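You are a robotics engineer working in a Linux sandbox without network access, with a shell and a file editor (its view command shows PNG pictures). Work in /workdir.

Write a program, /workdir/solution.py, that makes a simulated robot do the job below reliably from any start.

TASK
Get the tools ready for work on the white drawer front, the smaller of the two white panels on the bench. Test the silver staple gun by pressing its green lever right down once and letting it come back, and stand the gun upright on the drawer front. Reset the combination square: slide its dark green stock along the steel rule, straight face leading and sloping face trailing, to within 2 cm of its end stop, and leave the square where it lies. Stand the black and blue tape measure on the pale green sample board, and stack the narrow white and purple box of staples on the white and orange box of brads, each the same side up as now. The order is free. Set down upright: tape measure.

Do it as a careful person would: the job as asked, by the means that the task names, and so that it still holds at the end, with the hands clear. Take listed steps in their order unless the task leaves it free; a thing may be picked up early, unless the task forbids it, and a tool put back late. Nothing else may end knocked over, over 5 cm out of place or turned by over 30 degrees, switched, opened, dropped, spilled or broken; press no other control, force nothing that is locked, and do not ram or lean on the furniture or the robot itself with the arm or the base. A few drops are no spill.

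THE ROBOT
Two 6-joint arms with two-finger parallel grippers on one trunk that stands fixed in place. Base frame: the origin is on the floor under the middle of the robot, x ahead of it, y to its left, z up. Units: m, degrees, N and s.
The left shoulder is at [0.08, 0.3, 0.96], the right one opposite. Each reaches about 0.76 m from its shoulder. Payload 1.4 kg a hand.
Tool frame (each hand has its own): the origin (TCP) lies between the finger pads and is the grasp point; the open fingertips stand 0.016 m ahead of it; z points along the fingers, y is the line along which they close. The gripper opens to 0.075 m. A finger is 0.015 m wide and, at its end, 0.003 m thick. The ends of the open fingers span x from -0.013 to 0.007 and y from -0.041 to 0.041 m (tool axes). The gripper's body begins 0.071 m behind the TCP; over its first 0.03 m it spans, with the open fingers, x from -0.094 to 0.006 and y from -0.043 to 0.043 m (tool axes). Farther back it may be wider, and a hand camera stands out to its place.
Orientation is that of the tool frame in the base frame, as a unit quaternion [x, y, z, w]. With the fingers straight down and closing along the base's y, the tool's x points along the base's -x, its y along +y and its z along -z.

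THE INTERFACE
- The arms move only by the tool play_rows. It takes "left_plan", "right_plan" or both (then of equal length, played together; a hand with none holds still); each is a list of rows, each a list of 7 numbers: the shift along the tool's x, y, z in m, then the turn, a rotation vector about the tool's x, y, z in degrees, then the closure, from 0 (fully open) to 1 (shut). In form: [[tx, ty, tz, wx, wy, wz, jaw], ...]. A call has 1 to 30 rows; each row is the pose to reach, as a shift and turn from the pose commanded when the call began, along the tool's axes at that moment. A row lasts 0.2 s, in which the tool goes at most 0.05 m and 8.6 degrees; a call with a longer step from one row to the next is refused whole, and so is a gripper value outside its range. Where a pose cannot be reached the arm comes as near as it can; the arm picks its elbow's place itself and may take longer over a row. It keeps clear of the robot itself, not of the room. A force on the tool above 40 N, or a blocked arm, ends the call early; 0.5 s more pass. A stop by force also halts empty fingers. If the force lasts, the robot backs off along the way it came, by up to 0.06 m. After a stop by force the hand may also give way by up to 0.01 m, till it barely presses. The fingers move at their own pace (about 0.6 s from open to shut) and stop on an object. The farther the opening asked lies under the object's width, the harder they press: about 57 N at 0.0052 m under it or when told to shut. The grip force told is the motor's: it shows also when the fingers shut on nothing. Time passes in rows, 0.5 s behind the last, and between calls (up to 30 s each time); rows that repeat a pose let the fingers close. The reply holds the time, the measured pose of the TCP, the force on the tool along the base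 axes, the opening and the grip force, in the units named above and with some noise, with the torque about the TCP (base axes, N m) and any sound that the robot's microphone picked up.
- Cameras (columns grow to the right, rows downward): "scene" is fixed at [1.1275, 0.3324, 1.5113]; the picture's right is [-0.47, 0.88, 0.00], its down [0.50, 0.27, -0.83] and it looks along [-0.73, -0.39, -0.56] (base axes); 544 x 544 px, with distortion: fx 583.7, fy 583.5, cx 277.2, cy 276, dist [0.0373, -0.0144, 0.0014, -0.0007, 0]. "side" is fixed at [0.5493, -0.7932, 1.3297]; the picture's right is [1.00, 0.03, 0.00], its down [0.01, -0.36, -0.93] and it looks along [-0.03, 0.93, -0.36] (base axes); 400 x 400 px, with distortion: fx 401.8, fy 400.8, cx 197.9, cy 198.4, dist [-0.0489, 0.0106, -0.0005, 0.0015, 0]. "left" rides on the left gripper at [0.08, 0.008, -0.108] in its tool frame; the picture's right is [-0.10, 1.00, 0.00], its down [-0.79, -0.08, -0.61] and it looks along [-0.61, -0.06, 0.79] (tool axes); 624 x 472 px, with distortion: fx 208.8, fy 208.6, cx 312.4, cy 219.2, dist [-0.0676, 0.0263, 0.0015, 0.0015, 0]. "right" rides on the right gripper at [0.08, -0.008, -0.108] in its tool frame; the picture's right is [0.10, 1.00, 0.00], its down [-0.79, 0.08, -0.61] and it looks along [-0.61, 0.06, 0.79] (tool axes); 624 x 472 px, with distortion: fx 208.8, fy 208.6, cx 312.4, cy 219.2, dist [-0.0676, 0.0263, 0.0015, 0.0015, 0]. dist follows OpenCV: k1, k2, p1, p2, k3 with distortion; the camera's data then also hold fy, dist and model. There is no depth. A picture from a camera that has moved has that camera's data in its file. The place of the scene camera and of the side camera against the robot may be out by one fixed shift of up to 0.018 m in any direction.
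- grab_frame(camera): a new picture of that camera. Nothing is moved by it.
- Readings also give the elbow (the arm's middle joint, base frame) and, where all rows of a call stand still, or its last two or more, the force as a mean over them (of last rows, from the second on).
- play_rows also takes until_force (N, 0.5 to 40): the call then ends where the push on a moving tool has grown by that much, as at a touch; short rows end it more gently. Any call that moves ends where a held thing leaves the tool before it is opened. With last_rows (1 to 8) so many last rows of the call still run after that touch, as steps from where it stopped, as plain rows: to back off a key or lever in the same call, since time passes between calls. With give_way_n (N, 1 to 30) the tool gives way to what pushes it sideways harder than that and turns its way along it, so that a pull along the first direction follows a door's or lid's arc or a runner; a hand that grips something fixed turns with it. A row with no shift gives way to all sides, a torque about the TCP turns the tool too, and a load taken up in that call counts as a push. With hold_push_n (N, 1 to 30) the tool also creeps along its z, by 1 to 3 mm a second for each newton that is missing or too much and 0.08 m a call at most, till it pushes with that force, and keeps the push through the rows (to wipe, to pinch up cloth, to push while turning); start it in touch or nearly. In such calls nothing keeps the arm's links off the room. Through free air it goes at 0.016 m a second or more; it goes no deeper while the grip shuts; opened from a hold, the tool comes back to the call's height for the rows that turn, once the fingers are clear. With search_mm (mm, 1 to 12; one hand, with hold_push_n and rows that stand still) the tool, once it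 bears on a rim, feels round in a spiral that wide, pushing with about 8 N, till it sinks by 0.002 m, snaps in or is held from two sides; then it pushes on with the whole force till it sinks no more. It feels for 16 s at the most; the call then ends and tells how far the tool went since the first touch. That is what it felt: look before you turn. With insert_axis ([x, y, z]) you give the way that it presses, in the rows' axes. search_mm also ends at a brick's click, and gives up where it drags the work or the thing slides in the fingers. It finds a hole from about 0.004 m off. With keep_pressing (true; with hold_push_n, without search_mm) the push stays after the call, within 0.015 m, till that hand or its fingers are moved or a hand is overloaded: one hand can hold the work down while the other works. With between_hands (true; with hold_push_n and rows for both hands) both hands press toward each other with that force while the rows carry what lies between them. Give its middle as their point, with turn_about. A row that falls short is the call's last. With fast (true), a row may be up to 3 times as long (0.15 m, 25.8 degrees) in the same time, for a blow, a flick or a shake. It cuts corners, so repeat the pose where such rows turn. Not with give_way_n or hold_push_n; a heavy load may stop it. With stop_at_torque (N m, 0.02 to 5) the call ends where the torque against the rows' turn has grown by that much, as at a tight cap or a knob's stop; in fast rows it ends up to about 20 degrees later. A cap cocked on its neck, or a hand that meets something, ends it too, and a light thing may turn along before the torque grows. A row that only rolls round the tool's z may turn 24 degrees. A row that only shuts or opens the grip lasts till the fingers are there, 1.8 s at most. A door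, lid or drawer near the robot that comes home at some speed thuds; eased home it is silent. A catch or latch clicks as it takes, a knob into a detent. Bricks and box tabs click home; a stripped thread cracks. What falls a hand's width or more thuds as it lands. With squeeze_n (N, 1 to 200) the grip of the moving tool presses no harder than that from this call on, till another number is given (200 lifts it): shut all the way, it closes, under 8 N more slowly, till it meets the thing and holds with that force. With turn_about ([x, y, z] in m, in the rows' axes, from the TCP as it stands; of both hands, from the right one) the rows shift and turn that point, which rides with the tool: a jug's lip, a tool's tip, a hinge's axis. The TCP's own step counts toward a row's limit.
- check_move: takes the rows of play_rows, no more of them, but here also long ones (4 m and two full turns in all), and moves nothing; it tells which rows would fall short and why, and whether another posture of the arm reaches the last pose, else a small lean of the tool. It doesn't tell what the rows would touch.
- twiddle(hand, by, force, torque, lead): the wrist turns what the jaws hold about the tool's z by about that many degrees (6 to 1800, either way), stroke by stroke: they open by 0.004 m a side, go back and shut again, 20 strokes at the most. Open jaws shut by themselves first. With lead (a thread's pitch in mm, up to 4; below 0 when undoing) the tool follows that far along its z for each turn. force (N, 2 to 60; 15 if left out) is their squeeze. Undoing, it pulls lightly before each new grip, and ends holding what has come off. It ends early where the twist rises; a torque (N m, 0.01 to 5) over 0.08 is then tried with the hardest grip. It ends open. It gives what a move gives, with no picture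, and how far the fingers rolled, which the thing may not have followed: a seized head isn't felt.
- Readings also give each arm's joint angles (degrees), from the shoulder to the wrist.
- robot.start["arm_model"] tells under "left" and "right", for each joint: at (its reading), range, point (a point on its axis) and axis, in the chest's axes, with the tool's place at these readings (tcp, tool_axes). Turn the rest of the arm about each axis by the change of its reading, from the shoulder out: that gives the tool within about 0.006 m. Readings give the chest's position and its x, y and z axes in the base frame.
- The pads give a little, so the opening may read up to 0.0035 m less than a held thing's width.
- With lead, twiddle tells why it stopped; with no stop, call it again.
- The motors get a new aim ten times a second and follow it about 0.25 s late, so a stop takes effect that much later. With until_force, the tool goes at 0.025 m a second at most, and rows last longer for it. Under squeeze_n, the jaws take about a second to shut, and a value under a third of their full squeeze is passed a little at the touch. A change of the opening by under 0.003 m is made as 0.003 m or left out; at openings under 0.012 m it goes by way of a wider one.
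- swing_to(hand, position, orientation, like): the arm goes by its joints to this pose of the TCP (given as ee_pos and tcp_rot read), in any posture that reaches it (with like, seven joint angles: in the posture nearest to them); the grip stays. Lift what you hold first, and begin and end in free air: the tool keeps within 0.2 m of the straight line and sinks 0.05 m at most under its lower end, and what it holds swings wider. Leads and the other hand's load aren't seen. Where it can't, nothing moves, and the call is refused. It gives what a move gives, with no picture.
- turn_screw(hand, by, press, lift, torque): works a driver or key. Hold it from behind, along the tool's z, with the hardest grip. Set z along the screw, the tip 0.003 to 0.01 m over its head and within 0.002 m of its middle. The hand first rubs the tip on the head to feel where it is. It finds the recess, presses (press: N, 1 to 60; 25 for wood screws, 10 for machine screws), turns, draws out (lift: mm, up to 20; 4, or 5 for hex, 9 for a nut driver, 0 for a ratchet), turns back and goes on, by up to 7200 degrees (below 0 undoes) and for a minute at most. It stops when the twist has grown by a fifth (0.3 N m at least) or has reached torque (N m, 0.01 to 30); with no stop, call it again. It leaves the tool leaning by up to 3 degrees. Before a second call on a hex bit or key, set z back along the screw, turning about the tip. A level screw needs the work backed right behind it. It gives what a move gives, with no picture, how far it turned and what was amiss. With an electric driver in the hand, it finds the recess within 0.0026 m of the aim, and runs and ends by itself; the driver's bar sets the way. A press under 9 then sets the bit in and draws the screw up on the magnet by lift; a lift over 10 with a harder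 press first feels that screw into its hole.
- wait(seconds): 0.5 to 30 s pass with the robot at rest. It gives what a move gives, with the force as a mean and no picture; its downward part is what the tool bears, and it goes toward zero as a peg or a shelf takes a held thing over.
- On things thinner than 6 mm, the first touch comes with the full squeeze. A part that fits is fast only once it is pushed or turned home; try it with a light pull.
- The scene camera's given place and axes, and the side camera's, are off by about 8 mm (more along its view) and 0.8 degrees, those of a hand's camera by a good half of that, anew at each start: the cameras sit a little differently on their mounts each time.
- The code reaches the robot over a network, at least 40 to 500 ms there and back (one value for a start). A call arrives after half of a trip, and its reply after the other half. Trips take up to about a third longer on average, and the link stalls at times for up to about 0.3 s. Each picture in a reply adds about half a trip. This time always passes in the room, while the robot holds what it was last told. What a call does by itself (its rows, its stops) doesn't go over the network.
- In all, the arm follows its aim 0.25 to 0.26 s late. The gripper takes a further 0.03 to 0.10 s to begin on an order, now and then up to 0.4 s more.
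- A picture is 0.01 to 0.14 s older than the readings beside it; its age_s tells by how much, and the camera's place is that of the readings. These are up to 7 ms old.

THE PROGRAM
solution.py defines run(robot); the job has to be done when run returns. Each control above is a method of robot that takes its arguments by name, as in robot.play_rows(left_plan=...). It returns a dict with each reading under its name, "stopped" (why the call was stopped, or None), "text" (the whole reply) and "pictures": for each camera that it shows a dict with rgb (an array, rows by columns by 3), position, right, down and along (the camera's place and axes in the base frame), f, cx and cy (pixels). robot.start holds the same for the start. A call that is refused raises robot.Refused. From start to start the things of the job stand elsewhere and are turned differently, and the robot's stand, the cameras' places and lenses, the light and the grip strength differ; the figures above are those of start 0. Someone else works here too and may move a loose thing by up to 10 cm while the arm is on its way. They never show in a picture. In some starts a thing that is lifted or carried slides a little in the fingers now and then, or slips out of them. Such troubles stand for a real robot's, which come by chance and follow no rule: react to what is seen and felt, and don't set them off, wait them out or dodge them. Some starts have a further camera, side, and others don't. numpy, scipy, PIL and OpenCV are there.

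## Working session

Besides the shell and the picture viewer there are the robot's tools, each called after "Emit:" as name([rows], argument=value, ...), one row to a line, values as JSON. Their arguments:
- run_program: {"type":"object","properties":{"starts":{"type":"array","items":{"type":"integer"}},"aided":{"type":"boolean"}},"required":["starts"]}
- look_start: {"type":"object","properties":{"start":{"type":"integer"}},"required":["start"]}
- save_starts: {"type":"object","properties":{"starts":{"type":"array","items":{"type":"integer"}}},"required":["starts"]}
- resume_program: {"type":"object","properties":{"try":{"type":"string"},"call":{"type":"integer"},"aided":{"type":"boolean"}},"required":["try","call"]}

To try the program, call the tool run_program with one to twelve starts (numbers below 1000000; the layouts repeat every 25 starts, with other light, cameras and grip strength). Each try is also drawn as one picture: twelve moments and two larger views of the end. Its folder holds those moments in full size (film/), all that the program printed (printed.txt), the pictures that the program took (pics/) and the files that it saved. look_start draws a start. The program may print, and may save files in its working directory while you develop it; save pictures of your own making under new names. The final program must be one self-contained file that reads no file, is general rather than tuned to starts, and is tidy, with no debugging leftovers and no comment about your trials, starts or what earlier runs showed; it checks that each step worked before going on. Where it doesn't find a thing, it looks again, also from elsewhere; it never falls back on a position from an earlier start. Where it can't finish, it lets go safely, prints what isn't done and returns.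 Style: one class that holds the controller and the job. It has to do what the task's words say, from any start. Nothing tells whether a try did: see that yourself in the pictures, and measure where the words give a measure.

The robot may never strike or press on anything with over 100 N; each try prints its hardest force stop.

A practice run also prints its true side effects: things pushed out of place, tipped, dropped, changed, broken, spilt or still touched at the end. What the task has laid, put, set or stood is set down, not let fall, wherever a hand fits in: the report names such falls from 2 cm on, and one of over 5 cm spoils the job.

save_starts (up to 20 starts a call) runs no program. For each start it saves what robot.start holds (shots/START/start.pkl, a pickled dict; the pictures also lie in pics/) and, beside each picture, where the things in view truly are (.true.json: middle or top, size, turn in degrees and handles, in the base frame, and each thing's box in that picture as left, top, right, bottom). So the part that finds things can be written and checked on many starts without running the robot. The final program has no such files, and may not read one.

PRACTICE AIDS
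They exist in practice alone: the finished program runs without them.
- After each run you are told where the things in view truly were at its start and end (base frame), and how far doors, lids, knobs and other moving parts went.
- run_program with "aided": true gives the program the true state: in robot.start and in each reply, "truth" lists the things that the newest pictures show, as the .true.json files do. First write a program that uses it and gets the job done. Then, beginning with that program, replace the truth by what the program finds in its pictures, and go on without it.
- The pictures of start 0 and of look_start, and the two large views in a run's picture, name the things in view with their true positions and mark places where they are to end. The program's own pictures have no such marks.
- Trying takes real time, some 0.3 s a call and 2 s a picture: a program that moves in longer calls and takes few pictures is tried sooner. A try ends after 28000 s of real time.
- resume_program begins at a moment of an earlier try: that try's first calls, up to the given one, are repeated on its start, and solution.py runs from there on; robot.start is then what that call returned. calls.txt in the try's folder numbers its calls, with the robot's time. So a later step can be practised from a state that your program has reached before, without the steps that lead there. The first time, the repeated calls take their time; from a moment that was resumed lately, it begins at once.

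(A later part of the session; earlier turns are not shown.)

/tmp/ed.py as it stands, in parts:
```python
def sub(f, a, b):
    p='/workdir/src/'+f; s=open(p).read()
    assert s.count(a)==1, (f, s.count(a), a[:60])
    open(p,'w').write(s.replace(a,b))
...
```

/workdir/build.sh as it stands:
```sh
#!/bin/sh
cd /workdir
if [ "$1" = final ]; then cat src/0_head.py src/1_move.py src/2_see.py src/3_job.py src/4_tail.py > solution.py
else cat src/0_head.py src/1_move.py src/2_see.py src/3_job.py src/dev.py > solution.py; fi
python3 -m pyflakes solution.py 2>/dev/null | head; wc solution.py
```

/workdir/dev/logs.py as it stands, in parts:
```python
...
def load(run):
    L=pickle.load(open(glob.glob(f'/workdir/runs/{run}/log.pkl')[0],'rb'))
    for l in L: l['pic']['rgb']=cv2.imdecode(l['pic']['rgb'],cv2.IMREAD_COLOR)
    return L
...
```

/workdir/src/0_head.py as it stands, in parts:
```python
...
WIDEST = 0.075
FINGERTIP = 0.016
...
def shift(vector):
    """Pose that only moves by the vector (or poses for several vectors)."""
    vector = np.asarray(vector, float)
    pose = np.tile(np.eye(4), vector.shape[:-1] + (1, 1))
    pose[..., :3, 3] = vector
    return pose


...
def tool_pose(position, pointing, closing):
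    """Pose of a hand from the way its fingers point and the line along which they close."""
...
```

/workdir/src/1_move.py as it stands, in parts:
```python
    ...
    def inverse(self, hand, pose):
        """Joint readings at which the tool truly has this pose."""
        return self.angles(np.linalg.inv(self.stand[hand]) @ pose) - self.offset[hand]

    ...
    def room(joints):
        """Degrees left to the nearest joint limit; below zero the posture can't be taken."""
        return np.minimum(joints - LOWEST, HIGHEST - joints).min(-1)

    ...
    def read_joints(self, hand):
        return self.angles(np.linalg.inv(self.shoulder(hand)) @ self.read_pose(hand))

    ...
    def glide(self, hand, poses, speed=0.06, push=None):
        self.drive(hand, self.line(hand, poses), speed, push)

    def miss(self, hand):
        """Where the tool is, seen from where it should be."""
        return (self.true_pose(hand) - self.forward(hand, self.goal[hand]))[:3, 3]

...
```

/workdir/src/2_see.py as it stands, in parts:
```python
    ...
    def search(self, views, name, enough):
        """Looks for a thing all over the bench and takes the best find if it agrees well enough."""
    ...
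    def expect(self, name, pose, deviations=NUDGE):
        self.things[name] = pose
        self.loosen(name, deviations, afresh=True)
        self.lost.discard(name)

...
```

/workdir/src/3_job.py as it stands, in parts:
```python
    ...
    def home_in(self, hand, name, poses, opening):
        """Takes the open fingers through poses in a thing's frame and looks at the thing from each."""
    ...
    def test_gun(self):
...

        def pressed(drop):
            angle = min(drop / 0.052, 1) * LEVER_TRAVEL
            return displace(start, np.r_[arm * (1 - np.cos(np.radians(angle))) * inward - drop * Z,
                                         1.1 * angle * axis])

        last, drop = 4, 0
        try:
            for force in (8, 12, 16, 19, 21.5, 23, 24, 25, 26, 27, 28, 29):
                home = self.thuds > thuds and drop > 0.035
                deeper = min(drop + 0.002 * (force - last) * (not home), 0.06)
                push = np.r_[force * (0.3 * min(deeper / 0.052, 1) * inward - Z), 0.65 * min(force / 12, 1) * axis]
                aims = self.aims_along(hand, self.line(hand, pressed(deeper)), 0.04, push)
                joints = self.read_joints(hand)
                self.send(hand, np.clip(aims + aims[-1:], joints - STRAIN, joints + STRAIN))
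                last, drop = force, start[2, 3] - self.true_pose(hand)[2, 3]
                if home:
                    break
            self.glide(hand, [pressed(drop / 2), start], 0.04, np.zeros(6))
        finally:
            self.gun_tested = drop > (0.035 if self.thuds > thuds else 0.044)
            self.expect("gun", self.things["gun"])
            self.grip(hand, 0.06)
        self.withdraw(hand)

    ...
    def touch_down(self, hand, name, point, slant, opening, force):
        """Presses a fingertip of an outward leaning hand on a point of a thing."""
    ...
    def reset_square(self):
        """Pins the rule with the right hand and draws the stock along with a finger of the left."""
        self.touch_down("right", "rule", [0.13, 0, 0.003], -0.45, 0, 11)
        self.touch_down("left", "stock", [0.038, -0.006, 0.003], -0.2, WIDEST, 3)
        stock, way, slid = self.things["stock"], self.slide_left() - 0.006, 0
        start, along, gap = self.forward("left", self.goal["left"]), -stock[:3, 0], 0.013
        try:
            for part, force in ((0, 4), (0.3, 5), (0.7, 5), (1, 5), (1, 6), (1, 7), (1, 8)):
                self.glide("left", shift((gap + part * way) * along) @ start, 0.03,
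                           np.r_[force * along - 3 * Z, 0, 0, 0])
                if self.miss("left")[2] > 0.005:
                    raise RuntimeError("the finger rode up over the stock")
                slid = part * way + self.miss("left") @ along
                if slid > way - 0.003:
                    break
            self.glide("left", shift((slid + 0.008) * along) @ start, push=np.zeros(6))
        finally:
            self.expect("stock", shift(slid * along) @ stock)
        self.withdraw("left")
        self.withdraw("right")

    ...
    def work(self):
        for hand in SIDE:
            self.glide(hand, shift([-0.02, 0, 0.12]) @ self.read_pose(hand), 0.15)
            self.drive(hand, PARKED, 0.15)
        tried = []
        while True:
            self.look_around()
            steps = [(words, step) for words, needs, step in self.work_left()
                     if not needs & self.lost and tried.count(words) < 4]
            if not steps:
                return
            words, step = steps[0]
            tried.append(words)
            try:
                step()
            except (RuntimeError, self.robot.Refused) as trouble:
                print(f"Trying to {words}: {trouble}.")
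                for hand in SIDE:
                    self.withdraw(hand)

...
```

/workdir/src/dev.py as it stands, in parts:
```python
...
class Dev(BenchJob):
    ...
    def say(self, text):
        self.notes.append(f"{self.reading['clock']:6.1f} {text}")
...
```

```bash
cd /workdir; echo == 67; awk '/stand_tape/{f=1} /reset_square/{f=0} f' runs/023_start67/notes.txt | grep -v "  move" | cut -c1-230; for s in 68 59 41; do echo == $s; awk '/test_gun/{f=1} /stand_gun/{f=0} f' runs/023_start$s/notes.txt | grep -v "look#\|survey"| cut -c1-200; done; grep -h JUMP runs/023*/notes.txt | cut -c1-160
```

```text
== 67
 154.7 stand_tape
 154.7 transfer tape board right tilt -22 open 0.07 h 0.035 turn -15 lift 0.027
 161.0   look#24 tape step [1.  1.5 0.4] [0.3 0.  0.5] at [28.8  1.3 95.3] | sta 0.78 fro 1.00 sto 0.79 tap 0.69 boa 1.00 rul 0.94 
 163.0   look#25 tape step [ 0.5 -0.3  0.8] [ 0.  -0.   0.2] at [17.3 -0.2 68. ] | sta 0.87 fro 0.99 sto 0.73 tap 0.64 boa 1.00 rul 0.98 
 165.1   look#26 tape step [-5.4 -1.6 -1.7] [ 0.3 -0.1 -0.6] at [-4.5 -1.  33.9] | sta 0.92 fro 1.00 tap 0.80 rul 1.00 
 168.3   grip r z 34.5 F [0. 0. 0.] err [ 0.4  2.  -0.9] defl [ 0.3  0.  -0.1 -0.2 -0.3  0.3] Fz 0.4 w 0.0316 [0.417, -0.041, 0.913] -91.0 t1 
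 171.3   look#27 board step [-0.8 -1.1 -0.6] [-0.1 -0.1  0.2] at [-140.8 -113.4   57.6] | fro 1.00 sto 0.82 rul 0.90 
 173.4   look#28 board step [-1.2  0.1  0. ] [0.1 0.  0. ] at [-107.1  -84.7   59.5] | fro 1.00 boa 1.00 rul 1.00 
 175.5   look#29 board step [-0.7  0.3 -0.4] [ 0.1 -0.1 -0.1] at [-70.7 -56.3  61.3] | fro 0.99 bra 1.00 boa 1.00 gun 1.00 
 177.6   look#30 board step [-0.3  0.3 -0.6] [ 0.  0. -0.] at [-35.2 -27.6  60.3] | fro 1.00 bra 0.95 boa 1.00 gun 0.90 
 179.9   look#31 board step [-0.3  0.1  0.4] [ 0.1 -0.   0. ] at [ 0.  -1.2 62.3] | fro 1.00 bra 0.98 boa 1.00 gun 0.80 
 188.8   grip r z 48.4 F [0. 0. 0.] err [-0.3  0.5  5.3] defl [ 0.2 -0.1  0.   0.2 -0.3  0. ] Fz -1.8 w 0.0697 [0.528, -0.183, 0.925] -105.0 t1 
 212.7 survey#32 (0,) 2s sta 0.82 fro 1.00 sto 0.83 bra 0.90 boa 1.00 rul 0.81 gun 0.99 tap 0.81  gun [-0.2 -2.8] boa [-2.  -1.5] fro [-4.1 -0.9] rul [-2.6 -0.9] tap [-1.9 -2.6] sta [-3.8 -1.6] bra [-2.  -2.1] slide 0.0812
 212.7 stack_boxes
 212.7 transfer staples brads right tilt -38 open 0.07 h 0.020 turn 4 lift 0.045
 219.1 JUMP staple box [-27. -43.   0.] yaw 2.0 tilt 0 R [0.465, 0.1, 0.958] L [0.319, 0.301, 1.103]
 219.1   look#38 staples step [-0.   1.7 -0.7] [ 0.2 -0.1 -0.1] at [40.4  2.  75.8] | sta 0.20 fro 0.99 sto 0.83 rul 0.98 {'staples'}
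 219.1 FAILED the staples isn't where it was
 243.6   search staples 0.50 True
 243.6 survey#39 (0,) 2s sta 0.92 fro 1.00 sto 0.84 bra 0.90 boa 1.00 rul 0.87 gun 0.98 tap 0.80  gun [-0.6 -2.8] boa [-1.8 -1.5] fro [-4.2 -0.9] rul [-2.7 -1. ] tap [-1.9 -2.5] sta [-3.9 -1.9] bra [-1.6 -2.3] slide 0.0812
 243.6 stack_boxes
 243.6 transfer staples brads right tilt -30 open 0.07 h 0.018 turn 2 lift 0.045
 250.1   look#45 staples step [-0.8 -0.8  0.6] [ 0.2 -0.  -0.1] at [32.9  0.9 80.2] | sta 0.89 fro 0.99 sto 0.83 rul 0.84 
 252.1   look#46 staples step [ 0.9 -0.3 -0.3] [-0.1 -0.2  0.2] at [21.8 -0.5 47.8] | sta 0.89 fro 1.00 sto 0.67 rul 0.84 
 257.3   look#47 staples step [ 0.1 -1.2 -0.4] [-0.1  0.  -0.3] at [ 2.5 -0.8 18.9] | sta 0.76 sto 0.57 rul 0.82 
 259.4   grip r z 18.8 F [0. 0. 0.] err [ 0.1 -0.4  1.4] defl [-0.  -0.5  0.6 -0.4 -0.1  0.1] Fz 1.6 w 0.0395 [0.443, 0.096, 0.893] -92.0 t0 
 263.2   look#48 brads step [-1.3 -0.  -0.8] [0.1 0.  0.1] at [-305.7   13.9   64.6] | fro 0.98 sto 0.70 rul 0.79 
 265.9   look#49 brads step [ 0.7 -0.7  0.2] [ 0.  -0.1  0. ] at [-261.2   11.    63.8] | fro 1.00 sto 0.77 rul 0.88 
 268.3   look#50 brads step [-0.3 -0.2  0.6] [ 0.1 -0.1 -0. ] at [-219.5   10.3   65.2] | fro 1.00 sto 0.83 rul 0.91 
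 270.4   look#51 brads step [-0.5  0.6 -0.6] [0.1 0.1 0.1] at [-175.     8.8   63.6] | fro 1.00 sto 0.85 rul 0.89 
 272.4   look#52 brads step [-1.5  0.4 -0.6] [ 0.2  0.  -0.1] at [-132.     6.7   62.5] | fro 1.00 sto 0.82 boa 1.00 rul 0.89 
 274.5   look#53 brads step [-0.   0.1  0.4] [0.1 0.  0.2] at [-87.    4.2  65.3] | fro 0.99 sto 0.74 bra 0.93 boa 1.00 rul 0.96 gun 0.99 tap 0.83 
 276.6   look#54 brads step [-0.3  0.6  0.2] [-0.   0.1 -0. ] at [-42.9   2.2  63.8] | fro 0.99 bra 0.84 boa 1.00 rul 0.99 gun 1.00 tap 0.70 
 278.7   look#55 brads step [-0.7  0.1  0.1] [ 0.2 -0.1  0.3] at [ 0.3 -0.3 63.2] | fro 1.00 bra 0.85 boa 1.00 gun 1.00 tap 0.70 
 293.6   grip r z 46.5 F [0. 0. 0.] err [-0.8  0.   2.3] defl [ 0.2 -0.8  0.1  0.2  0.2  0.2] Fz -0.9 w 0.0694 [0.429, -0.214, 0.922] -90.0 t0 
 318.1 survey#56 (0,) 2s fro 1.00 sto 0.84 bra 0.68 boa 1.00 rul 0.87 gun 1.00 tap 0.80 sta 0.86  gun [-0.2 -2.9] boa [-1.5 -1.4] fro [-3.8 -0.4] rul [-2.3 -0.8] tap [-1.7 -2.3] sta [-1.5 -2. ] bra [-1.8 -3.1] slide 0.0812
== 68
  24.6 test_gun
  41.6   grip r z 114.1 F [0. 0. 0.] err [ 0.1  0.1 -0.3] defl [-0.1 -0.2 -0.2  0.2  0.  -0.1] Fz 1.1 w 0.0218 [0.53, -0.15, 0.942] -90.0 t0 -0.0
  49.6   press r z 80.3 F [ -0.    4.2 -21.5] err [-3.8 -0.2  0.1] defl [-1.6 -6.2 -4.7 -2.9  3.   0.2] Fz 20.4 w 0.0222 [0.529, -0.149, 0.942] -90.0 t1 13.8
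  50.8   press r z 76.4 F [ -0.    4.9 -23. ] err [-4.7  0.3 -0.9] defl [-1.9 -7.1 -4.1 -3.7  3.9  0.4] Fz 21.0 w 0.0222 [0.529, -0.148, 0.942] -90.0 t1 15.2
  51.9   press r z 73.7 F [ -0.    5.5 -24. ] err [-5.   0.7 -0.6] defl [-2.1 -7.2 -4.7 -3.4  4.2  0.5] Fz 23.2 w 0.0218 [0.529, -0.148, 0.942] -90.0 t1 16.2
  53.1 TEXT ['heard: thud']
  53.1   press r z 71.4 F [ -0.    6.1 -25. ] err [-5.2  1.2 -0.3] defl [-2.3 -7.7 -4.8 -3.7  4.8  0.6] Fz 24.2 w 0.0218 [0.529, -0.148, 0.942] -90.0 t1 17.2
  54.3   press r z 71.2 F [ -0.    6.4 -26. ] err [-5.4  1.7 -0.2] defl [-2.3 -8.1 -4.7 -4.1  5.2  0.6] Fz 25.4 w 0.0218 [0.529, -0.147, 0.942] -90.0 t1 17.2
  58.1   move r z 114.2 F [0. 0. 0.] err [-2.7  2.7  0.2] defl [-0.3 -0.1 -0.4  1.1  1.6  0.3] Fz 3.2 w 0.0218 [0.528, -0.146, 0.942] -90.0 t2 -0.0
  60.1   grip r z 112.2 F [0. 0. 0.] err [-2.8  3.  -1.8] defl [-0.3 -0.1  0.1  0.7  1.8  0.3] Fz 2.2 w 0.0599 [0.53, -0.146, 0.942] -90.0 t0 -0.0
== 59
  25.4 test_gun
  54.6   grip r z 113.8 F [0. 0. 0.] err [-0.3 -0.2 -0.2] defl [ 0.  -0.1  0.2 -0.1 -0.1 -0.1] Fz -0.3 w 0.0224 [0.53, -0.1, 0.942] -90.0 t0 -0.0
  62.7   press r z 80.1 F [ -0.1   4.1 -21.5] err [-5.2  0.9 -0.7] defl [-1.5 -6.9 -4.3 -5.6  2.9  0.7] Fz 21.0 w 0.0226 [0.529, -0.099, 0.942] -90.0 t1 13.4
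  63.9   press r z 76.2 F [ -0.1   4.9 -23. ] err [-5.5  1.5 -0.9] defl [-1.8 -7.3 -4.6 -6.   3.7  0.8] Fz 21.8 w 0.0226 [0.529, -0.099, 0.942] -90.0 t1 15.1
  65.2   press r z 73.4 F [ -0.1   5.5 -24. ] err [-5.6  1.8 -0.8] defl [-2.  -7.7 -4.7 -6.4  4.2  0.9] Fz 23.3 w 0.0226 [0.529, -0.098, 0.942] -90.0 t1 16.4
  66.4 TEXT ['heard: thud']
  66.4   press r z 71.0 F [ -0.1   6.1 -25. ] err [-5.8  2.2 -0.4] defl [-2.1 -7.9 -5.3 -6.3  4.3  1. ] Fz 24.5 w 0.0224 [0.529, -0.098, 0.942] -90.0 t1 17.2
  67.6   press r z 67.4 F [ -0.1   6.4 -26. ] err [-5.9  2.6 -3.6] defl [-2.2 -8.  -5.2 -7.   4.7  1.1] Fz 23.3 w 0.0224 [0.529, -0.097, 0.942] -90.0 t1 17.3
  71.6   move r z 113.2 F [0. 0. 0.] err [-1.8  4.3 -0.5] defl [-0.1 -0.9  1.2 -0.6  1.7  0.4] Fz -0.9 w 0.0224 [0.529, -0.097, 0.942] -90.0 t1 -0.0
  73.4   grip r z 112.8 F [0. 0. 0.] err [ 0.3  0.5 -0.9] defl [-0.1 -0.4  0.3 -0.2  0.2  0.2] Fz -2.1 w 0.0596 [0.53, -0.097, 0.942] -90.0 t0 -0.0
== 41
  24.9 test_gun
  43.8   grip r z 110.4 F [0. 0. 0.] err [ 0.6 -1.3 -3.8] defl [-0.2 -0.2 -0.4  0.2 -0.  -0.1] Fz 2.7 w 0.0226 [0.53, -0.15, 0.942] -90.0 t0 -0.0
  51.8   press r z 75.4 F [ -0.1   4.2 -21.5] err [-5.4  0.1 -0.9] defl [-1.8 -6.6 -4.5 -4.9  3.2  0.3] Fz 19.9 w 0.0223 [0.53, -0.149, 0.942] -90.0 t0 14.4
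  53.0   press r z 72.0 F [ -0.1   5.  -23. ] err [-5.6  0.7 -0.4] defl [-2.  -7.  -5.2 -4.9  3.7  0.4] Fz 20.8 w 0.0226 [0.53, -0.149, 0.942] -90.0 t0 15.8
  54.2   press r z 69.8 F [ -0.1   5.6 -24. ] err [-5.9  1.1 -0.2] defl [-2.2 -7.5 -5.2 -5.2  4.1  0.6] Fz 23.9 w 0.0226 [0.53, -0.148, 0.942] -90.0 t0 16.8
  55.4 TEXT ['heard: thud']
  55.4   press r z 66.7 F [ -0.2   6.1 -25. ] err [-6.2  1.7 -1.1] defl [-2.4 -7.8 -5.4 -5.5  4.8  0.7] Fz 23.7 w 0.0226 [0.53, -0.148, 0.942] -91.0 t0 17.9
  56.5   press r z 62.6 F [ -0.2   6.5 -26. ] err [-6.4  1.9 -4.1] defl [-2.4 -7.6 -6.  -5.4  5.   0.7] Fz 24.8 w 0.0226 [0.53, -0.148, 0.942] -91.0 t0 18.0
  60.3   move r z 110.2 F [0. 0. 0.] err [-1.6  2.1 -0.2] defl [-0.4 -0.4  0.3  0.3  1.7  0.2] Fz 2.8 w 0.0223 [0.529, -0.147, 0.942] -91.0 t0 -0.0
  61.9   grip r z 109.5 F [0. 0. 0.] err [-1.  -0.9 -0.9] defl [-0.4 -0.3 -0.1  0.5  0.6  0.2] Fz -0.6 w 0.0603 [0.53, -0.147, 0.942] -91.0 t0 -0.0
 219.1 JUMP staple box [-27. -43.   0.] yaw 2.0 tilt 0 R [0.465, 0.1, 0.958] L [0.319, 0.301, 1.103]
```

```bash
cd /workdir; cat > dev/t_lever.py <<'E'
import glob,pickle,re,sys
import numpy as np
for d in sorted(glob.glob('/workdir/runs/0[12][0-9]_start*')):
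    try: L=pickle.load(open(d+'/log.pkl','rb')); N=open(d+'/notes.txt').read()
    except Exception as e: continue
    g=[max(l['read']['right_grip_force'],l['read']['left_grip_force']) for l in L if l.get('held')]
    seg=N.split('stand_gun')[0]
    z0=re.search(r'grip r z ([\d.]+)',seg)
    if not z0: continue
    z0=float(z0.group(1)); out=[]
    for line in seg.splitlines():
        if 'thud' in line: out.append('T')
        m=re.search(r'press r z ([\d.]+) F .*?(-[\d.]+) *\] err.* ([-\d.]+)$',line)
        if m: out.append(f"{-float(m.group(2)):.0f}:{float(m.group(3)):.1f}/{z0-float(m.group(1))-120*np.sin(np.radians(float(m.group(3)))):.1f}")
    print(d[-12:], f"grip {np.median(g) if g else 0:.0f}", ' '.join(out))
E
python3 dev/t_lever.py
```

```text
s/017_start0 grip 57 T
s/017_start3 grip 55 T
s/017_start4 grip 0 T
s/017_start8 grip 59 T
/019_start28 grip 55 22:14.7/7.1 23:16.4/7.6 T 24:17.3/8.4 25:17.7/10.9
/019_start29 grip 54 22:14.7/7.1 23:16.2/7.7 24:16.9/8.3 T 25:18.0/10.0 26:18.0/13.1
/019_start30 grip 57 22:12.9/5.5 23:13.8/7.2 24:14.9/7.6 25:16.3/7.8 26:17.1/8.2 T 27:17.8/10.0 28:18.0/11.9
/019_start32 grip 51 22:13.9/7.2 23:15.2/7.8 24:16.1/8.1 25:16.8/9.5 T 26:17.8/10.4 27:17.8/13.6
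/019_start34 grip 52 22:13.8/5.1 23:15.2/5.5 24:16.2/5.8 25:17.0/7.3 T 26:17.9/9.5 27:18.0/10.8
/019_start41 grip 60 22:12.8/4.5 23:14.3/5.1 24:15.5/5.2 25:16.2/5.7 26:16.8/8.0 T 27:18.0/10.1 28:18.0/10.5
/019_start42 grip 58 22:14.0/5.9 23:15.4/6.8 24:16.6/6.7 T 25:17.4/7.2 26:17.9/8.1
/019_start43 grip 58 22:13.3/5.3 23:14.5/7.1 24:15.8/7.4 25:16.6/7.9 T 26:17.5/8.9 27:17.9/11.7
/023_start41 grip 60 22:14.4/5.2 23:15.8/5.7 24:16.8/5.9 T 25:17.9/6.8 26:18.0/10.7
/023_start53 grip 55 22:14.2/7.2 23:15.7/7.3 24:16.5/8.0 T 25:17.5/8.9 26:17.8/11.4
/023_start54 grip 54 22:14.3/7.4 23:15.9/7.8 24:16.9/7.9 T 25:17.7/9.2 26:17.8/13.2
/023_start57 grip 50 22:13.5/7.5 23:14.7/8.0 24:15.5/8.6 25:16.4/9.4 26:17.0/11.1 T 27:17.7/13.8 28:18.0/14.4
/023_start59 grip 52 22:13.4/5.9 23:15.1/6.3 24:16.4/6.5 T 25:17.2/7.3 26:17.3/10.7
/023_start61 grip 56 22:14.2/5.1 23:16.6/5.7 T 24:18.0/6.6 25:18.0/9.8
/023_start67 grip 58 22:12.2/4.7 23:13.4/6.1 24:14.3/6.2 25:14.8/6.4 26:15.9/6.8 27:16.7/7.2 T 28:17.5/9.8 29:18.0/12.0
/023_start68 grip 58 22:13.8/5.2 23:15.2/6.2 24:16.2/6.9 T 25:17.2/7.2 26:17.2/7.4
```

```bash
cd /workdir; for s in 023_start67 023_start57 019_start30 019_start41; do echo == $s; awk '/test_gun/{f=1} /stand_gun/{f=0} f' runs/$s/notes.txt | grep -v "survey"| cut -c1-170; done; python3 - <<'E'
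import json,glob
for s in range(25):
    T=json.load(open(glob.glob(f'/workdir/shots/{s}/pics/*scene.true.json')[0]))
    T=T if isinstance(T,list) else T.get('things',T)
    print(s,[ (t['centre'],t.get('yaw')) for t in T if t['name']=='staple gun'], end='; ')
E
```

```text
== 023_start67
  25.1 test_gun
  36.3   look#6 gun step [ 0.5  1.8 -1.5] [0.2 0.2 0.4] at [ 80.7  -8.5 148.6] | gun 1.00 fro 1.00 bra 1.00 boa 1.00 
  38.5   look#7 gun step [ 0.7  0.  -1. ] [ 0.1  0.1 -0. ] at [ 80.7  -4.8 127.3] | gun 1.00 fro 1.00 bra 1.00 boa 1.00 
  46.8   look#8 gun step [-0.1  0.2 -0.5] [0.1 0.  0.1] at [ 79.2  -1.3 102.1] | gun 1.00 fro 1.00 bra 1.00 boa 1.00 
  48.9   grip r z 117.5 F [0. 0. 0.] err [-0.4  0.5  4. ] defl [-0.  -0.  -0.1  0.1  0.1 -0. ] Fz 2.7 w 0.022 [0.53, -0.15, 0.942] -90.0 t0 -0.0
  56.9   press r z 87.4 F [ -0.    3.7 -21.5] err [-5.   0.3 -0.3] defl [-1.5 -6.3 -3.9 -4.1  3.2  0.3] Fz 20.6 w 0.0218 [0.528, -0.149, 0.942] -90.0 t2 12.2
  58.1   press r z 83.6 F [ -0.    4.4 -23. ] err [-5.3  0.5 -0.8] defl [-1.7 -6.6 -4.3 -4.2  3.7  0.3] Fz 20.9 w 0.0218 [0.528, -0.149, 0.942] -90.0 t2 13.4
  59.3   press r z 81.7 F [ -0.   5. -24.] err [-5.9  0.6  0.1] defl [-1.8 -7.1 -4.5 -4.3  3.9  0.5] Fz 21.6 w 0.0218 [0.528, -0.148, 0.942] -91.0 t2 14.3
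  60.5   press r z 80.4 F [ -0.    5.5 -25. ] err [-6.   1.3  0.8] defl [-1.9 -7.4 -5.  -4.3  4.1  0.6] Fz 23.6 w 0.0218 [0.528, -0.148, 0.942] -91.0 t2 14.8
  61.7   press r z 77.8 F [ -0.    5.9 -26. ] err [-6.   1.8 -0.6] defl [-2.  -7.4 -5.3 -4.4  4.8  0.6] Fz 21.4 w 0.0218 [0.528, -0.147, 0.942] -91.0 t2 15.9
  62.9   press r z 75.8 F [ -0.    6.5 -27. ] err [-6.1  2.3 -0. ] defl [-2.2 -7.9 -5.4 -4.6  5.   0.9] Fz 25.1 w 0.0218 [0.528, -0.147, 0.942] -91.0 t2 16.7
  64.2 TEXT ['heard: thud']
  64.2   press r z 71.6 F [ -0.    7.1 -28. ] err [-6.3  2.9 -2.2] defl [-2.2 -8.2 -5.4 -5.   5.4  1. ] Fz 25.6 w 0.0218 [0.528, -0.146, 0.942] -91.0 t2 17.5
  65.4   press r z 68.4 F [ -0.1   7.7 -29. ] err [-6.6  3.  -3.2] defl [-2.4 -8.4 -5.8 -5.   5.7  1. ] Fz 25.4 w 0.0218 [0.528, -0.146, 0.942] -91.0 t2 18.0
  69.6   move r z 117.4 F [0. 0. 0.] err [-4.2  5.2 -0.1] defl [-0.3 -0.3  0.9  0.4  2.3  0.4] Fz -0.1 w 0.0217 [0.528, -0.145, 0.943] -91.0 t2 -0.0
  71.2   grip r z 116.4 F [0. 0. 0.] err [-2.2  1.6 -1.1] defl [-0.1 -0.4  1.  -0.1  0.6  0.4] Fz -1.5 w 0.0596 [0.53, -0.145, 0.942] -91.0 t0 -0.0
== 023_start57
  25.2 test_gun
  36.3   look#6 gun step [-0.6  3.7 -2. ] [-0.  -0.1  0.3] at [ 79.7 -11.5 149. ] | gun 1.00 fro 1.00 bra 1.00 boa 1.00 
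  38.1   look#7 gun step [ 0.8 -0.1  0.5] [ 0.2 -0.  -0.2] at [ 80.6 -10.5 128.4] | gun 1.00 fro 1.00 bra 1.00 boa 1.00 
  43.3   look#8 gun step [-0.5 -0.1 -0.3] [ 0. -0.  0.] at [ 79.9  -3.1 101.6] | gun 1.00 fro 1.00 bra 1.00 boa 1.00 
  45.3   grip r z 114.1 F [0. 0. 0.] err [ 0.1 -0.5  0.4] defl [-0.1  0.3 -0.7  0.5  0.1  0.1] Fz 0.3 w 0.0231 [0.579, -0.15, 0.942] -90.0 t1 -0.0
  53.3   press r z 78.6 F [ -0.    4.4 -21.5] err [-3.6  2.8 -0.4] defl [-1.7 -7.4 -4.4 -8.3  3.4  0.6] Fz 19.2 w 0.0231 [0.58, -0.149, 0.942] -90.0 t0 13.5
  54.5   press r z 75.6 F [ -0.    5.1 -23. ] err [-3.8  2.9 -0. ] defl [-1.9 -7.9 -4.9 -8.8  3.9  0.8] Fz 22.7 w 0.0231 [0.58, -0.149, 0.942] -90.0 t0 14.7
  55.6   press r z 73.4 F [ -0.    5.6 -24. ] err [-4.2  3.5 -0.2] defl [-2.1 -8.3 -4.9 -9.3  4.3  1. ] Fz 21.8 w 0.0231 [0.58, -0.149, 0.942] -90.0 t0 15.5
  56.9   press r z 70.8 F [ -0.    6.2 -25. ] err [-3.9  3.9 -0.6] defl [-2.3 -8.4 -5.5 -9.4  4.8  1. ] Fz 21.7 w 0.0231 [0.58, -0.148, 0.942] -90.0 t0 16.4
  58.1   press r z 67.9 F [ -0.    6.8 -26. ] err [-4.2  4.2 -0.9] defl [-2.4 -8.6 -6.  -9.5  4.9  1.1] Fz 24.2 w 0.0231 [0.58, -0.148, 0.942] -90.0 t0 17.0
  59.3 TEXT ['heard: thud']
  59.3   press r z 63.8 F [ -0.    7.5 -27. ] err [-4.4  4.5 -2.1] defl [-2.7 -8.9 -6.2 -9.9  5.4  1.1] Fz 25.3 w 0.0231 [0.58, -0.148, 0.942] -90.0 t0 17.7
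  60.4   press r z 62.6 F [ -0.    8.1 -28. ] err [-4.6  4.7 -1.2] defl [ -2.9  -9.5  -6.5 -10.1   5.6   1.2] Fz 26.6 w 0.0231 [0.58, -0.147, 0.942] -90.0 t0 18.0
  64.6   move r z 112.5 F [0. 0. 0.] err [ 0.7  4.3 -1.6] defl [-0.1 -0.5  0.8 -0.7  1.6  0.7] Fz 0.0 w 0.0231 [0.58, -0.147, 0.942] -90.0 t0 -0.0
  66.4   grip r z 112.3 F [0. 0. 0.] err [ 0.3  0.3 -1.8] defl [-0.2 -0.5  0.6 -0.5  0.4  0.3] Fz -0.4 w 0.0601 [0.58, -0.147, 0.942] -90.0 t0 -0.0
== 019_start30
  27.0 test_gun
  40.3   look#6 gun step [ 1.8  1.5 -1. ] [ 0.4 -0.   0.2] at [ 82.4  -6.3 151.4] | gun 1.00 fro 1.00 bra 1.00 tap 0.40 boa 1.00 
  42.9   look#7 gun step [-0.1 -0.  -0.4] [ 0.3 -0.1 -0. ] at [ 80.1  -5.  127.7] | gun 1.00 fro 1.00 bra 1.00 tap 0.25 boa 1.00 {'tape'}
  48.3   look#8 gun step [-0.5  0.  -0.7] [ 0.1 -0.1  0.1] at [ 80.   -0.6 100.1] | gun 1.00 fro 1.00 bra 1.00 boa 1.00 {'tape'}
  50.6   grip r z 112.3 F [0. 0. 0.] err [ 0.5 -0.  -1.1] defl [ 0.  -0.1  0.4 -0.4 -0.2  0.1] Fz 1.9 w 0.0221 [0.53, -0.1, 0.942] -90.0 t0 -0.0
  59.1   press r z 80.0 F [  0.    4.1 -21.5] err [-3.8  0.2  0.6] defl [-1.6 -6.4 -4.6 -3.4  2.9  0.2] Fz 19.9 w 0.0221 [0.529, -0.099, 0.942] -90.0 t1 12.9
  60.4   press r z 76.5 F [  0.    4.7 -23. ] err [-5.2  0.3 -0.6] defl [-1.8 -7.  -4.7 -3.7  3.3  0.3] Fz 21.3 w 0.0221 [0.529, -0.098, 0.942] -90.0 t1 13.8
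  61.7   press r z 73.8 F [  0.    5.2 -24. ] err [-5.5  0.9 -0.7] defl [-1.9 -7.4 -4.6 -4.1  3.7  0.4] Fz 22.4 w 0.0221 [0.529, -0.098, 0.942] -91.0 t1 14.9
  63.0   press r z 70.8 F [  0.1   5.8 -25. ] err [-5.7  1.4 -1. ] defl [-2.2 -7.4 -5.  -4.1  4.6  0.4] Fz 21.5 w 0.0221 [0.529, -0.098, 0.942] -91.0 t1 16.3
  64.3   press r z 68.8 F [  0.1   6.5 -26. ] err [-5.9  1.9 -0. ] defl [-2.2 -8.1 -5.  -4.5  4.5  0.8] Fz 25.1 w 0.0221 [0.529, -0.097, 0.942] -91.0 t1 17.1
  65.6 TEXT ['heard: thud']
  65.6   press r z 65.6 F [  0.1   7.1 -27. ] err [-6.2  2.4 -1.2] defl [-2.4 -8.2 -5.3 -4.6  4.9  0.9] Fz 24.8 w 0.0221 [0.529, -0.097, 0.942] -91.0 t1 17.8
  66.9   press r z 63.3 F [  0.1   7.5 -28. ] err [-6.5  3.  -2.3] defl [-2.5 -8.6 -5.  -5.3  5.3  0.8] Fz 26.3 w 0.0221 [0.528, -0.096, 0.942] -91.0 t1 18.0
  71.2   move r z 111.9 F [0. 0. 0.] err [-3.1  4.1 -0.4] defl [-0.1 -0.4  0.2  0.6  1.8  0.5] Fz 0.5 w 0.0217 [0.528, -0.095, 0.942] -91.0 t2 -0.0
  72.9   grip r z 112.6 F [0. 0. 0.] err [-0.7  0.5  0.3] defl [-0.1 -0.1 -0.6  0.7  0.3  0.2] Fz -0.6 w 0.0598 [0.53, -0.095, 0.942] -90.0 t0 -0.0
== 019_start41
  25.0 test_gun
  41.6   look#6 gun step [ 2.9  0.3 -2.2] [ 0.3 -0.3  0.3] at [ 84.2 -13.3 146.3] | gun 1.00 fro 1.00 bra 1.00 boa 1.00 
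  43.9   look#7 gun step [ 0.7  0.5 -0.7] [ 0.2 -0.1 -0.1] at [ 81.4  -6.6 129.5] | gun 1.00 fro 1.00 bra 1.00 boa 1.00 
  52.2   look#8 gun step [-1.  -0.3 -0.1] [ 0.1 -0.1  0.1] at [ 78.8  -1.7 103. ] | gun 1.00 fro 1.00 bra 1.00 boa 1.00 
  54.2   grip r z 115.0 F [0. 0. 0.] err [0.5 0.9 1. ] defl [ 0.   0.2 -0.2  0.  -0.2 -0.1] Fz 0.3 w 0.0226 [0.53, -0.15, 0.942] -90.0 t0 -0.0
  62.2   press r z 83.9 F [ -0.1   3.8 -21.5] err [-5.5 -0.4 -0.1] defl [-1.7 -6.4 -4.9 -4.8  2.7  0.5] Fz 19.5 w 0.0223 [0.53, -0.149, 0.942] -90.0 t0 12.8
  63.4   press r z 80.3 F [ -0.1   4.5 -23. ] err [-6.2 -0.2 -0.6] defl [-2.  -7.  -4.8 -5.4  3.5  0.6] Fz 22.3 w 0.0223 [0.53, -0.149, 0.942] -90.0 t0 14.3
  64.6   press r z 77.7 F [ -0.1   5.1 -24. ] err [-5.9  0.4 -0.7] defl [-2.2 -7.1 -5.4 -5.4  4.   0.7] Fz 22.2 w 0.0223 [0.53, -0.148, 0.942] -90.0 t0 15.5
  65.8   press r z 75.8 F [ -0.1   5.7 -25. ] err [-6.5  0.6  0.2] defl [-2.3 -7.8 -5.3 -5.8  4.2  0.8] Fz 24.3 w 0.0223 [0.53, -0.148, 0.942] -90.0 t0 16.2
  67.0   press r z 72.3 F [ -0.1   6.2 -26. ] err [-7.1  0.9 -1.5] defl [-2.4 -7.9 -5.5 -5.9  4.5  0.8] Fz 25.3 w 0.0223 [0.53, -0.148, 0.942] -90.0 t0 16.8
  68.2 TEXT ['heard: thud']
  68.2   press r z 67.8 F [ -0.1   7.  -27. ] err [-7.6  1.3 -2.5] defl [-2.6 -8.6 -5.2 -6.6  4.8  1. ] Fz 26.2 w 0.0223 [0.53, -0.147, 0.942] -90.0 t1 18.0
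  69.4   press r z 67.4 F [ -0.1   7.6 -28. ] err [-7.7  1.5 -0.4] defl [-2.7 -9.  -6.1 -6.2  4.8  1. ] Fz 28.0 w 0.0226 [0.53, -0.146, 0.942] -90.0 t0 18.0
  73.4   move r z 114.9 F [0. 0. 0.] err [-0.9  3.6 -0.1] defl [-0.3 -0.4  0.7 -0.2  1.6  0.1] Fz 0.5 w 0.0223 [0.53, -0.146, 0.942] -90.0 t0 -0.0
  75.1   grip r z 114.0 F [0. 0. 0.] err [-0.3  1.4 -1. ] defl [-0.2 -0.3  0.6 -0.2  0.4  0.2] Fz -2.1 w 0.0603 [0.53, -0.146, 0.942] -90.0 t0 -0.0
0 [([0.53, -0.1, 0.942], -90.0)]; 1 [([0.53, -0.15, 0.942], -90.0)]; 2 [([0.53, -0.15, 0.942], -90.0)]; 3 [([0.58, -0.2, 0.942], -90.0)]; 4 [([0.58, -0.2, 0.942], -90.0)]; 5 [([0.53, -0.1, 0.942], -90.0)]; 6 [([0.53, -0.15, 0.942], -90.0)]; 7 [([0.58, -0.15, 0.942], -90.0)]; 8 [([0.53, -0.15, 0.942], -90.0)]; 9 [([0.53, -0.1, 0.942], -90.0)]; 10 [([0.53, -0.15, 0.942], -90.0)]; 11 [([0.53, -0.2, 0.942], -90.0)]; 12 [([0.53, -0.1, 0.942], -90.0)]; 13 [([0.53, -0.2, 0.942], -90.0)]; 14 [([0.53, -0.15, 0.942], -90.0)]; 15 [([0.53, -0.2, 0.942], -90.0)]; 16 [([0.53, -0.15, 0.942], -90.0)]; 17 [([0.53, -0.15, 0.942], -90.0)]; 18 [([0.53, -0.15, 0.942], -90.0)]; 19 [([0.58, -0.2, 0.942], -90.0)]; 20 [([0.58, -0.15, 0.942], -90.0)]; 21 [([0.53, -0.1, 0.942], -90.0)]; 22 [([0.53, -0.1, 0.942], -90.0)]; 23 [([0.53, -0.15, 0.942], -90.0)]; 24 [([0.53, -0.2, 0.942], -90.0)]; 
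```

```bash
cd /workdir; cat dev/mkexp.py; cat dev/x1.py; cat dev/ed.py; for s in 53 57 67; do t=$(grep -m1 reset_square runs/023_start$s/notes.txt | awk '{print $1}'); echo $s $t; head -3 runs/023_start$s/calls.txt; grep -n " $t" runs/023_start$s/calls.txt | tail -3; done
```

```text
"""mkexp.py run logindex expfile: solution.py that restores the logged state and runs experiment(job)"""
import sys,pickle,base64,zlib,os
run,i,f=sys.argv[1:4]
L=pickle.load(open(f'/workdir/runs/{run}/log.pkl','rb'));st=pickle.loads(L[int(i)]['state'])
def lit(v): return {k:lit(x) for k,x in v.items()} if isinstance(v,dict) else sorted(v) if isinstance(v,set) else v.tolist()
os.system('sh /workdir/build.sh >/dev/null')
s=open('/workdir/solution.py').read().replace('job.run()','restore(job); experiment(job)')
s+=f'''
STATE={lit(st)!r}
def restore(job):
    for k,v in STATE.items(): setattr(job,k,set(v) if k=="lost" else np.array(v) if k=="spread" else {{a:np.array(b) for a,b in v.items()}})
'''+open(f).read()
open('/workdir/solution.py','w').write(s)
def experiment(job):
    job.stage="reset_square"
    job.touch_down("right", "rule", [0.13, 0, 0.003], -0.45, 11)
    for y,slant,opening,down in ((-0.002,0.18,0.075,2.5),(-0.007,0.25,0.075,4),(-0.006,0.5,0,3)):
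        job.say(f"VARIANT {y} {slant} {opening} {down}")
        for lean in range(10, 60):
            pose = tool_pose([0.040,y,0.003], [-slant, np.tan(np.radians(lean)), -1], -X) @ shift([-0.005, opening/2, -FINGERTIP])
            if job.room(job.inverse("left", shift(0.02 * Z) @ job.things["stock"] @ pose)) > 5: break
        job.say(f"lean {lean} {job.inverse('left', job.things['stock'] @ pose)}")
        job.home_in("left", "stock", shift(np.outer([0.045, 0.012], Z)) @ pose, opening)
        stock=job.things["stock"];along=-stock[:3,0]
        def rep():
            t=np.linalg.inv(stock)@job.true_pose("left")
            job.say(f"   tip {1000*apply(t,[0.005,-opening/2,FINGERTIP])} point {t[:3,2]*100}")
        job.glide("left", stock @ pose, 0.03, np.r_[-down * Z, 0, 0, 0]);rep()
        for d,f in ((0.006,0),(0.012,0),(0.013,2),(0.015,4),(0.022,4.5),(0.028,4.5)):
            job.glide("left", shift(d*along)@stock @ pose, 0.03, np.r_[f*along-down * Z, 0, 0, 0]);rep()
            if d in(0.012,0.028): job.picture("right");job.picture("left")
        job.glide("left", shift(0.01*along)@stock @ pose, 0.03, np.zeros(6))
        job.expect("stock",job.things["rule"]@shift((job.T["square stock"]["now"]-0.08)*X))
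        job.glide("left", shift(0.01*along+0.04*Z)@stock @ pose, 0.05)
def sub(f, a, b):
    p='/workdir/src/'+f; s=open(p).read()
    assert s.count(a)==1, (f, s.count(a), a[:60])
    open(p,'w').write(s.replace(a,b))
def between(f, a, b, new):
    p='/workdir/src/'+f; s=open(p).read()
    i=s.index(a); j=s.index(b,i+1)
    open(p,'w').write(s[:i]+new+s[j:])
53 271.4
1 2.0 s play_rows
2 4.0 s play_rows
3 6.0 s play_rows
168:168 271.4 s play_rows
57 270.4
1 2.1 s play_rows
2 4.1 s play_rows
3 6.1 s play_rows
168:168 270.4 s play_rows
67 318.1
1 2.0 s play_rows
2 3.8 s play_rows
3 5.8 s play_rows
194:194 318.1 s play_rows
```

```bash
cd /workdir; cat > dev/x2.py <<'E'
def experiment(job):
    job.stage="reset_square"
    job.touch_down("right", "rule", [0.13, 0, 0.003], -0.45, 0, 11)
    now=lambda: job.T["square stock"]["now"]
    def stroke(sign, slant, down, forces, length):
        job.expect("stock",job.things["rule"]@shift((now()-0.08)*X))
        point=[0.038 if sign>0 else -0.040,-0.006,0.003]
        for lean in range(10, 60):
            pose = tool_pose(point, [-sign*slant, np.tan(np.radians(lean)), -1], -X) @ shift([-0.005, sign*WIDEST/2, -FINGERTIP])
            if job.room(job.inverse("left", shift(0.02 * Z) @ job.things["stock"] @ pose)) > 5: break
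        job.home_in("left", "stock", shift(np.outer([0.03, 0.012], Z)) @ pose, WIDEST)
        stock=job.things["stock"];along=-sign*stock[:3,0]
        job.glide("left", stock @ pose, 0.03, np.r_[-down * Z, 0, 0, 0])
        start=stock@pose; before=now(); out=[]
        for d,f in zip((0,length/2,length),forces):
            job.glide("left", shift((0.013+d)*along)@start, 0.03, np.r_[f*along-down * Z, 0, 0, 0])
            m=job.miss("left"); out.append(f"{1000*(before-now())*sign:.0f}:{1000*m@along:.0f}/{1000*m[2]:.1f}/{np.abs(job.read_joints('left')-job.aim['left']).max():.1f}")
        job.say(f"RESULT {sign} slant {slant} down {down} lean {lean} "+" ".join(out)+f" {job.T['combination square']['centre']}")
        job.glide("left", shift((0.006+length+m@along)*along)@start, 0.05, np.zeros(6))
        job.glide("left", shift((0.006+length+m@along)*along+0.03*Z)@start, 0.08)
    A=(0.2,3,(4,5,5)); B=(0.2,5,(5,6.5,6.5)); C=(0.35,4,(4.5,6,6))
    for v in (A,B,C,A,B,C,B,C,A,C,A,B):
        if now()<0.028:
            stroke(-1,*B,0.076-now())
        stroke(1,*v,0.024)
E
python3 dev/mkexp.py 023_start57 54 dev/x2.py
```

```text
(no output)
```

Emit:
resume_program(try="023_start57", call=168, aided=true)

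```text
start 57: the program ran to its end; ended at 617 s after 199 calls; force stops 0; side effects: combi square is still touched; picture: runs/024_start57/film.png
truly, at the start (base frame, m): staple gun lever middle [0.58, -0.175, 0.985], turned to -0.0 degrees (shut 0.0, open 18.0); staple gun middle [0.58, -0.15, 0.942], turned -90.0 degrees; drawer front middle [0.748, -0.012, 0.889], turned 91.0 degrees; tape measure middle [0.466, -0.075, 0.913], turned 85.0 degrees; painted sample board middle [0.58, -0.185, 0.886], turned -90.0 degrees; square stock middle [0.609, 0.091, 0.888], slid to 0.08 (shut 0.0, open 0.18); staple box middle [0.512, 0.029, 0.892], turned 105.0 degrees; brad box middle [0.48, -0.21, 0.895], turned -90.0 degrees; combination square middle [0.57, 0.08, 0.881], turned -90.0 degrees; lamp lead connector middle [0.725, -0.345, 0.884], turned -90.0 degrees; lamp lead middle [0.73, -0.405, 0.883]; lamp lead splice middle [0.73, -0.48, 0.883], turned -90.0 degrees; lamp lead middle [0.73, -0.555, 0.883]; cross-head screwdriver middle [0.57, -0.745, 0.895], turned -90.0 degrees; impact driver battery middle [0.83, -0.38, 0.905], turned 10.0 degrees
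truly, at the end (base frame, m): staple gun lever middle [0.742, -0.086, 0.984], turned to -0.0 degrees (shut 0.0, open 18.0); staple gun middle [0.741, -0.062, 0.941], turned -89.0 degrees; drawer front middle [0.748, -0.012, 0.889], turned 91.0 degrees; tape measure middle [0.574, -0.188, 0.925], turned 45.0 degrees; painted sample board middle [0.58, -0.184, 0.886], turned -90.0 degrees; square stock middle [0.609, 0.119, 0.888], slid to 0.0535 (shut 0.0, open 0.18); staple box middle [0.479, -0.212, 0.922], turned 91.0 degrees; brad box middle [0.48, -0.21, 0.895], turned -90.0 degrees; combination square middle [0.571, 0.082, 0.881], turned -89.0 degrees; lamp lead connector middle [0.725, -0.345, 0.884], turned -90.0 degrees; third hinge screw middle [0.935, -0.087, 0.914], slid to 0.0 (shut 0.0, open 0.012); fourth hinge screw middle [0.935, -0.133, 0.902], slid to 0.012 (shut 0.0, open 0.012); lamp lead middle [0.73, -0.405, 0.883]; impact driver battery left release key middle [0.852, -0.337, 0.906], turned to -0.0 degrees (shut 0.0, open 8.0); impact driver battery middle [0.83, -0.38, 0.905], turned 10.0 degrees; impact driver middle [0.821, -0.382, 1.023], turned 10.0 degrees
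truly, parts that move: staple gun lever turns from 0 (shut) to 18 (open) degrees: -0 at the start, -0 to 18 on the way, -0 at the end; square stock slides from 0 (shut) to 180 (open) mm: 80 at the start, 0.1 to 84.2 on the way, 53.5 at the end; impact driver direction switch turns from -24 (shut) to 24 (open) degrees: -24 at the start, -24 to -24 on the way, -24 at the end; impact driver trigger slides from 0 (shut) to 8 (open) mm: -0 at the start, -0 to -0 on the way, -0 at the end; impact driver battery left release key turns from 0 (shut) to 8 (open) degrees: -0 at the start, -0 to -0 on the way, -0 at the end; fourth hinge screw slides from 0 (shut) to 12 (open) mm: 12 at the start, 12 to 12 on the way, 12 at the end; third hinge screw slides from 0 (shut) to 12 (open) mm: 0 at the start, 0 to 0 on the way, 0 at the end; cordless drill battery right release key turns from 0 (shut) to 8 (open) degrees: -0 at the start, -0 to -0 on the way, -0 at the end
```

```bash
cd /workdir; grep "RESULT\|FAIL\|HALT" runs/024_start57/notes.txt
```

```text
 270.4 HALT resumed
 305.4 RESULT 1 slant 0.2 down 3 lean 31 0:-0/-0.5/3.1 6:-5/3.4/5.4 16:5/8.4/4.2 [0.57, 0.08, 0.881]
 319.1 RESULT 1 slant 0.2 down 5 lean 29 2:2/-3.6/3.5 21:10/-3.2/4.9 34:11/-2.6/4.4 [0.57, 0.081, 0.881]
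 347.7 RESULT 1 slant 0.35 down 4 lean 28 0:-1/0.0/2.5 18:5/0.3/3.9 29:5/0.1/3.6 [0.569, 0.081, 0.881]
 366.3 RESULT -1 slant 0.2 down 5 lean 16 1:3/-2.8/3.1 38:3/-3.2/4.7 74:2/-3.2/5.1 [0.57, 0.081, 0.881]
 388.6 RESULT 1 slant 0.2 down 3 lean 30 0:0/-0.2/3.0 10:-1/4.0/4.6 20:7/8.5/3.5 [0.57, 0.081, 0.881]
 402.3 RESULT 1 slant 0.2 down 5 lean 27 0:1/-0.2/3.7 19:8/0.0/4.9 20:-2/-0.6/4.9 [0.57, 0.081, 0.881]
 416.8 RESULT 1 slant 0.35 down 4 lean 29 0:1/0.4/2.8 13:2/0.3/4.1 25:3/0.3/4.1 [0.57, 0.081, 0.881]
 448.5 RESULT -1 slant 0.2 down 5 lean 17 3:4/-1.5/3.1 35:3/-2.9/4.4 72:6/-3.1/4.3 [0.57, 0.081, 0.881]
 467.4 RESULT 1 slant 0.2 down 5 lean 31 0:0/-0.7/4.5 20:8/-0.8/6.0 27:4/-1.0/5.5 [0.57, 0.081, 0.881]
 485.8 RESULT 1 slant 0.35 down 4 lean 31 1:1/-0.5/4.0 21:9/0.1/4.4 33:9/0.2/3.9 [0.57, 0.082, 0.881]
 510.6 RESULT -1 slant 0.2 down 5 lean 17 0:1/-2.4/3.7 29:4/-2.8/4.9 63:9/-3.1/4.1 [0.57, 0.081, 0.881]
 534.3 RESULT 1 slant 0.2 down 3 lean 31 0:0/-0.7/3.5 10:-2/0.9/4.4 19:6/8.0/3.0 [0.57, 0.081, 0.881]
 555.9 RESULT 1 slant 0.35 down 4 lean 32 1:0/-0.6/4.2 18:6/-0.8/5.5 31:7/-0.2/4.5 [0.57, 0.082, 0.881]
 569.6 RESULT 1 slant 0.2 down 3 lean 25 0:-2/-0.3/3.0 13:-1/-0.7/4.8 24:-1/3.3/4.3 [0.57, 0.082, 0.881]
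 597.7 RESULT -1 slant 0.2 down 5 lean 17 2:2/-2.8/3.8 45:12/-3.2/3.6 74:8/-3.7/3.9 [0.57, 0.081, 0.881]
 613.6 RESULT 1 slant 0.2 down 5 lean 31 1:1/-3.7/4.1 18:7/-4.1/4.9 30:7/-3.6/4.3 [0.57, 0.082, 0.881]
```

```bash
cd /workdir/dev; cp -r ../src ../backup/src_023; python3 - <<'E'
from ed import *
sub('3_job.py','''            for force in (8, 12, 16, 19, 21.5, 23, 24, 25, 26, 27, 28, 29):
                home = self.thuds > thuds and drop > 0.035
                deeper = min(drop + 0.002 * (force - last) * (not home), 0.06)''','''            for force in (8, 12, 16, 19, 21.5, *range(23, 33)):
                fired = self.thuds > thuds and drop > 0.035
                deeper = min(drop + 0.002 * (force - last), 0.06)''')
sub('3_job.py','''                if home:
                    break
            self.glide(hand, [pressed(drop / 2), start], 0.04, np.zeros(6))''','''                if fired:
                    break
            self.glide(hand, [pressed(drop / 2), pressed(0.002)], 0.04, np.zeros(6))''')
sub('3_job.py','drop > (0.035 if self.thuds > thuds else 0.044)','drop > (0.035 if self.thuds > thuds else 0.052)')
sub('3_job.py','''[0.038, -0.006, 0.003], -0.2, WIDEST, 3)''','''[0.038, -0.006, 0.003], -0.3, WIDEST, 4.5)''')
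sub('3_job.py','''((0, 4), (0.3, 5), (0.7, 5), (1, 5), (1, 6), (1, 7), (1, 8))''','''((0, 4.5), (0.3, 5.5), (0.7, 5.5), (1, 5.5), (1, 7), (1, 8.5))''')
sub('3_job.py','force * along - 3 * Z','force * along - 4.5 * Z')
sub('3_job.py','tried.count(words) < 4','tried.count(words) < 5')
E
cd ..; sh build.sh; cd dev; python3 fake.py 0 3 7 12 24 2>&1 | tail -12
```

```text
 1382  8944 76297 solution.py
== start 12
   gun at [ 0.075 -0.004] 0.018
   tape board right cost [1.8] tilt -22 open 0.07 h 0.035 turn -15 lift 0.042
   staples brads right cost [2.2] tilt -38 open 0.07 h 0.020 turn 21 lift 0.045
The tools are ready.
   rows 1093 cpu 1.5
== start 24
   gun at [ 0.075 -0.004] 0.024
   tape board right cost [1.7] tilt -15 open 0.07 h 0.035 turn -34 lift 0.042
   staples brads right cost [1.2] tilt -15 open 0.07 h 0.020 turn 43 lift 0.045
The tools are ready.
   rows 1072 cpu 1.5
```

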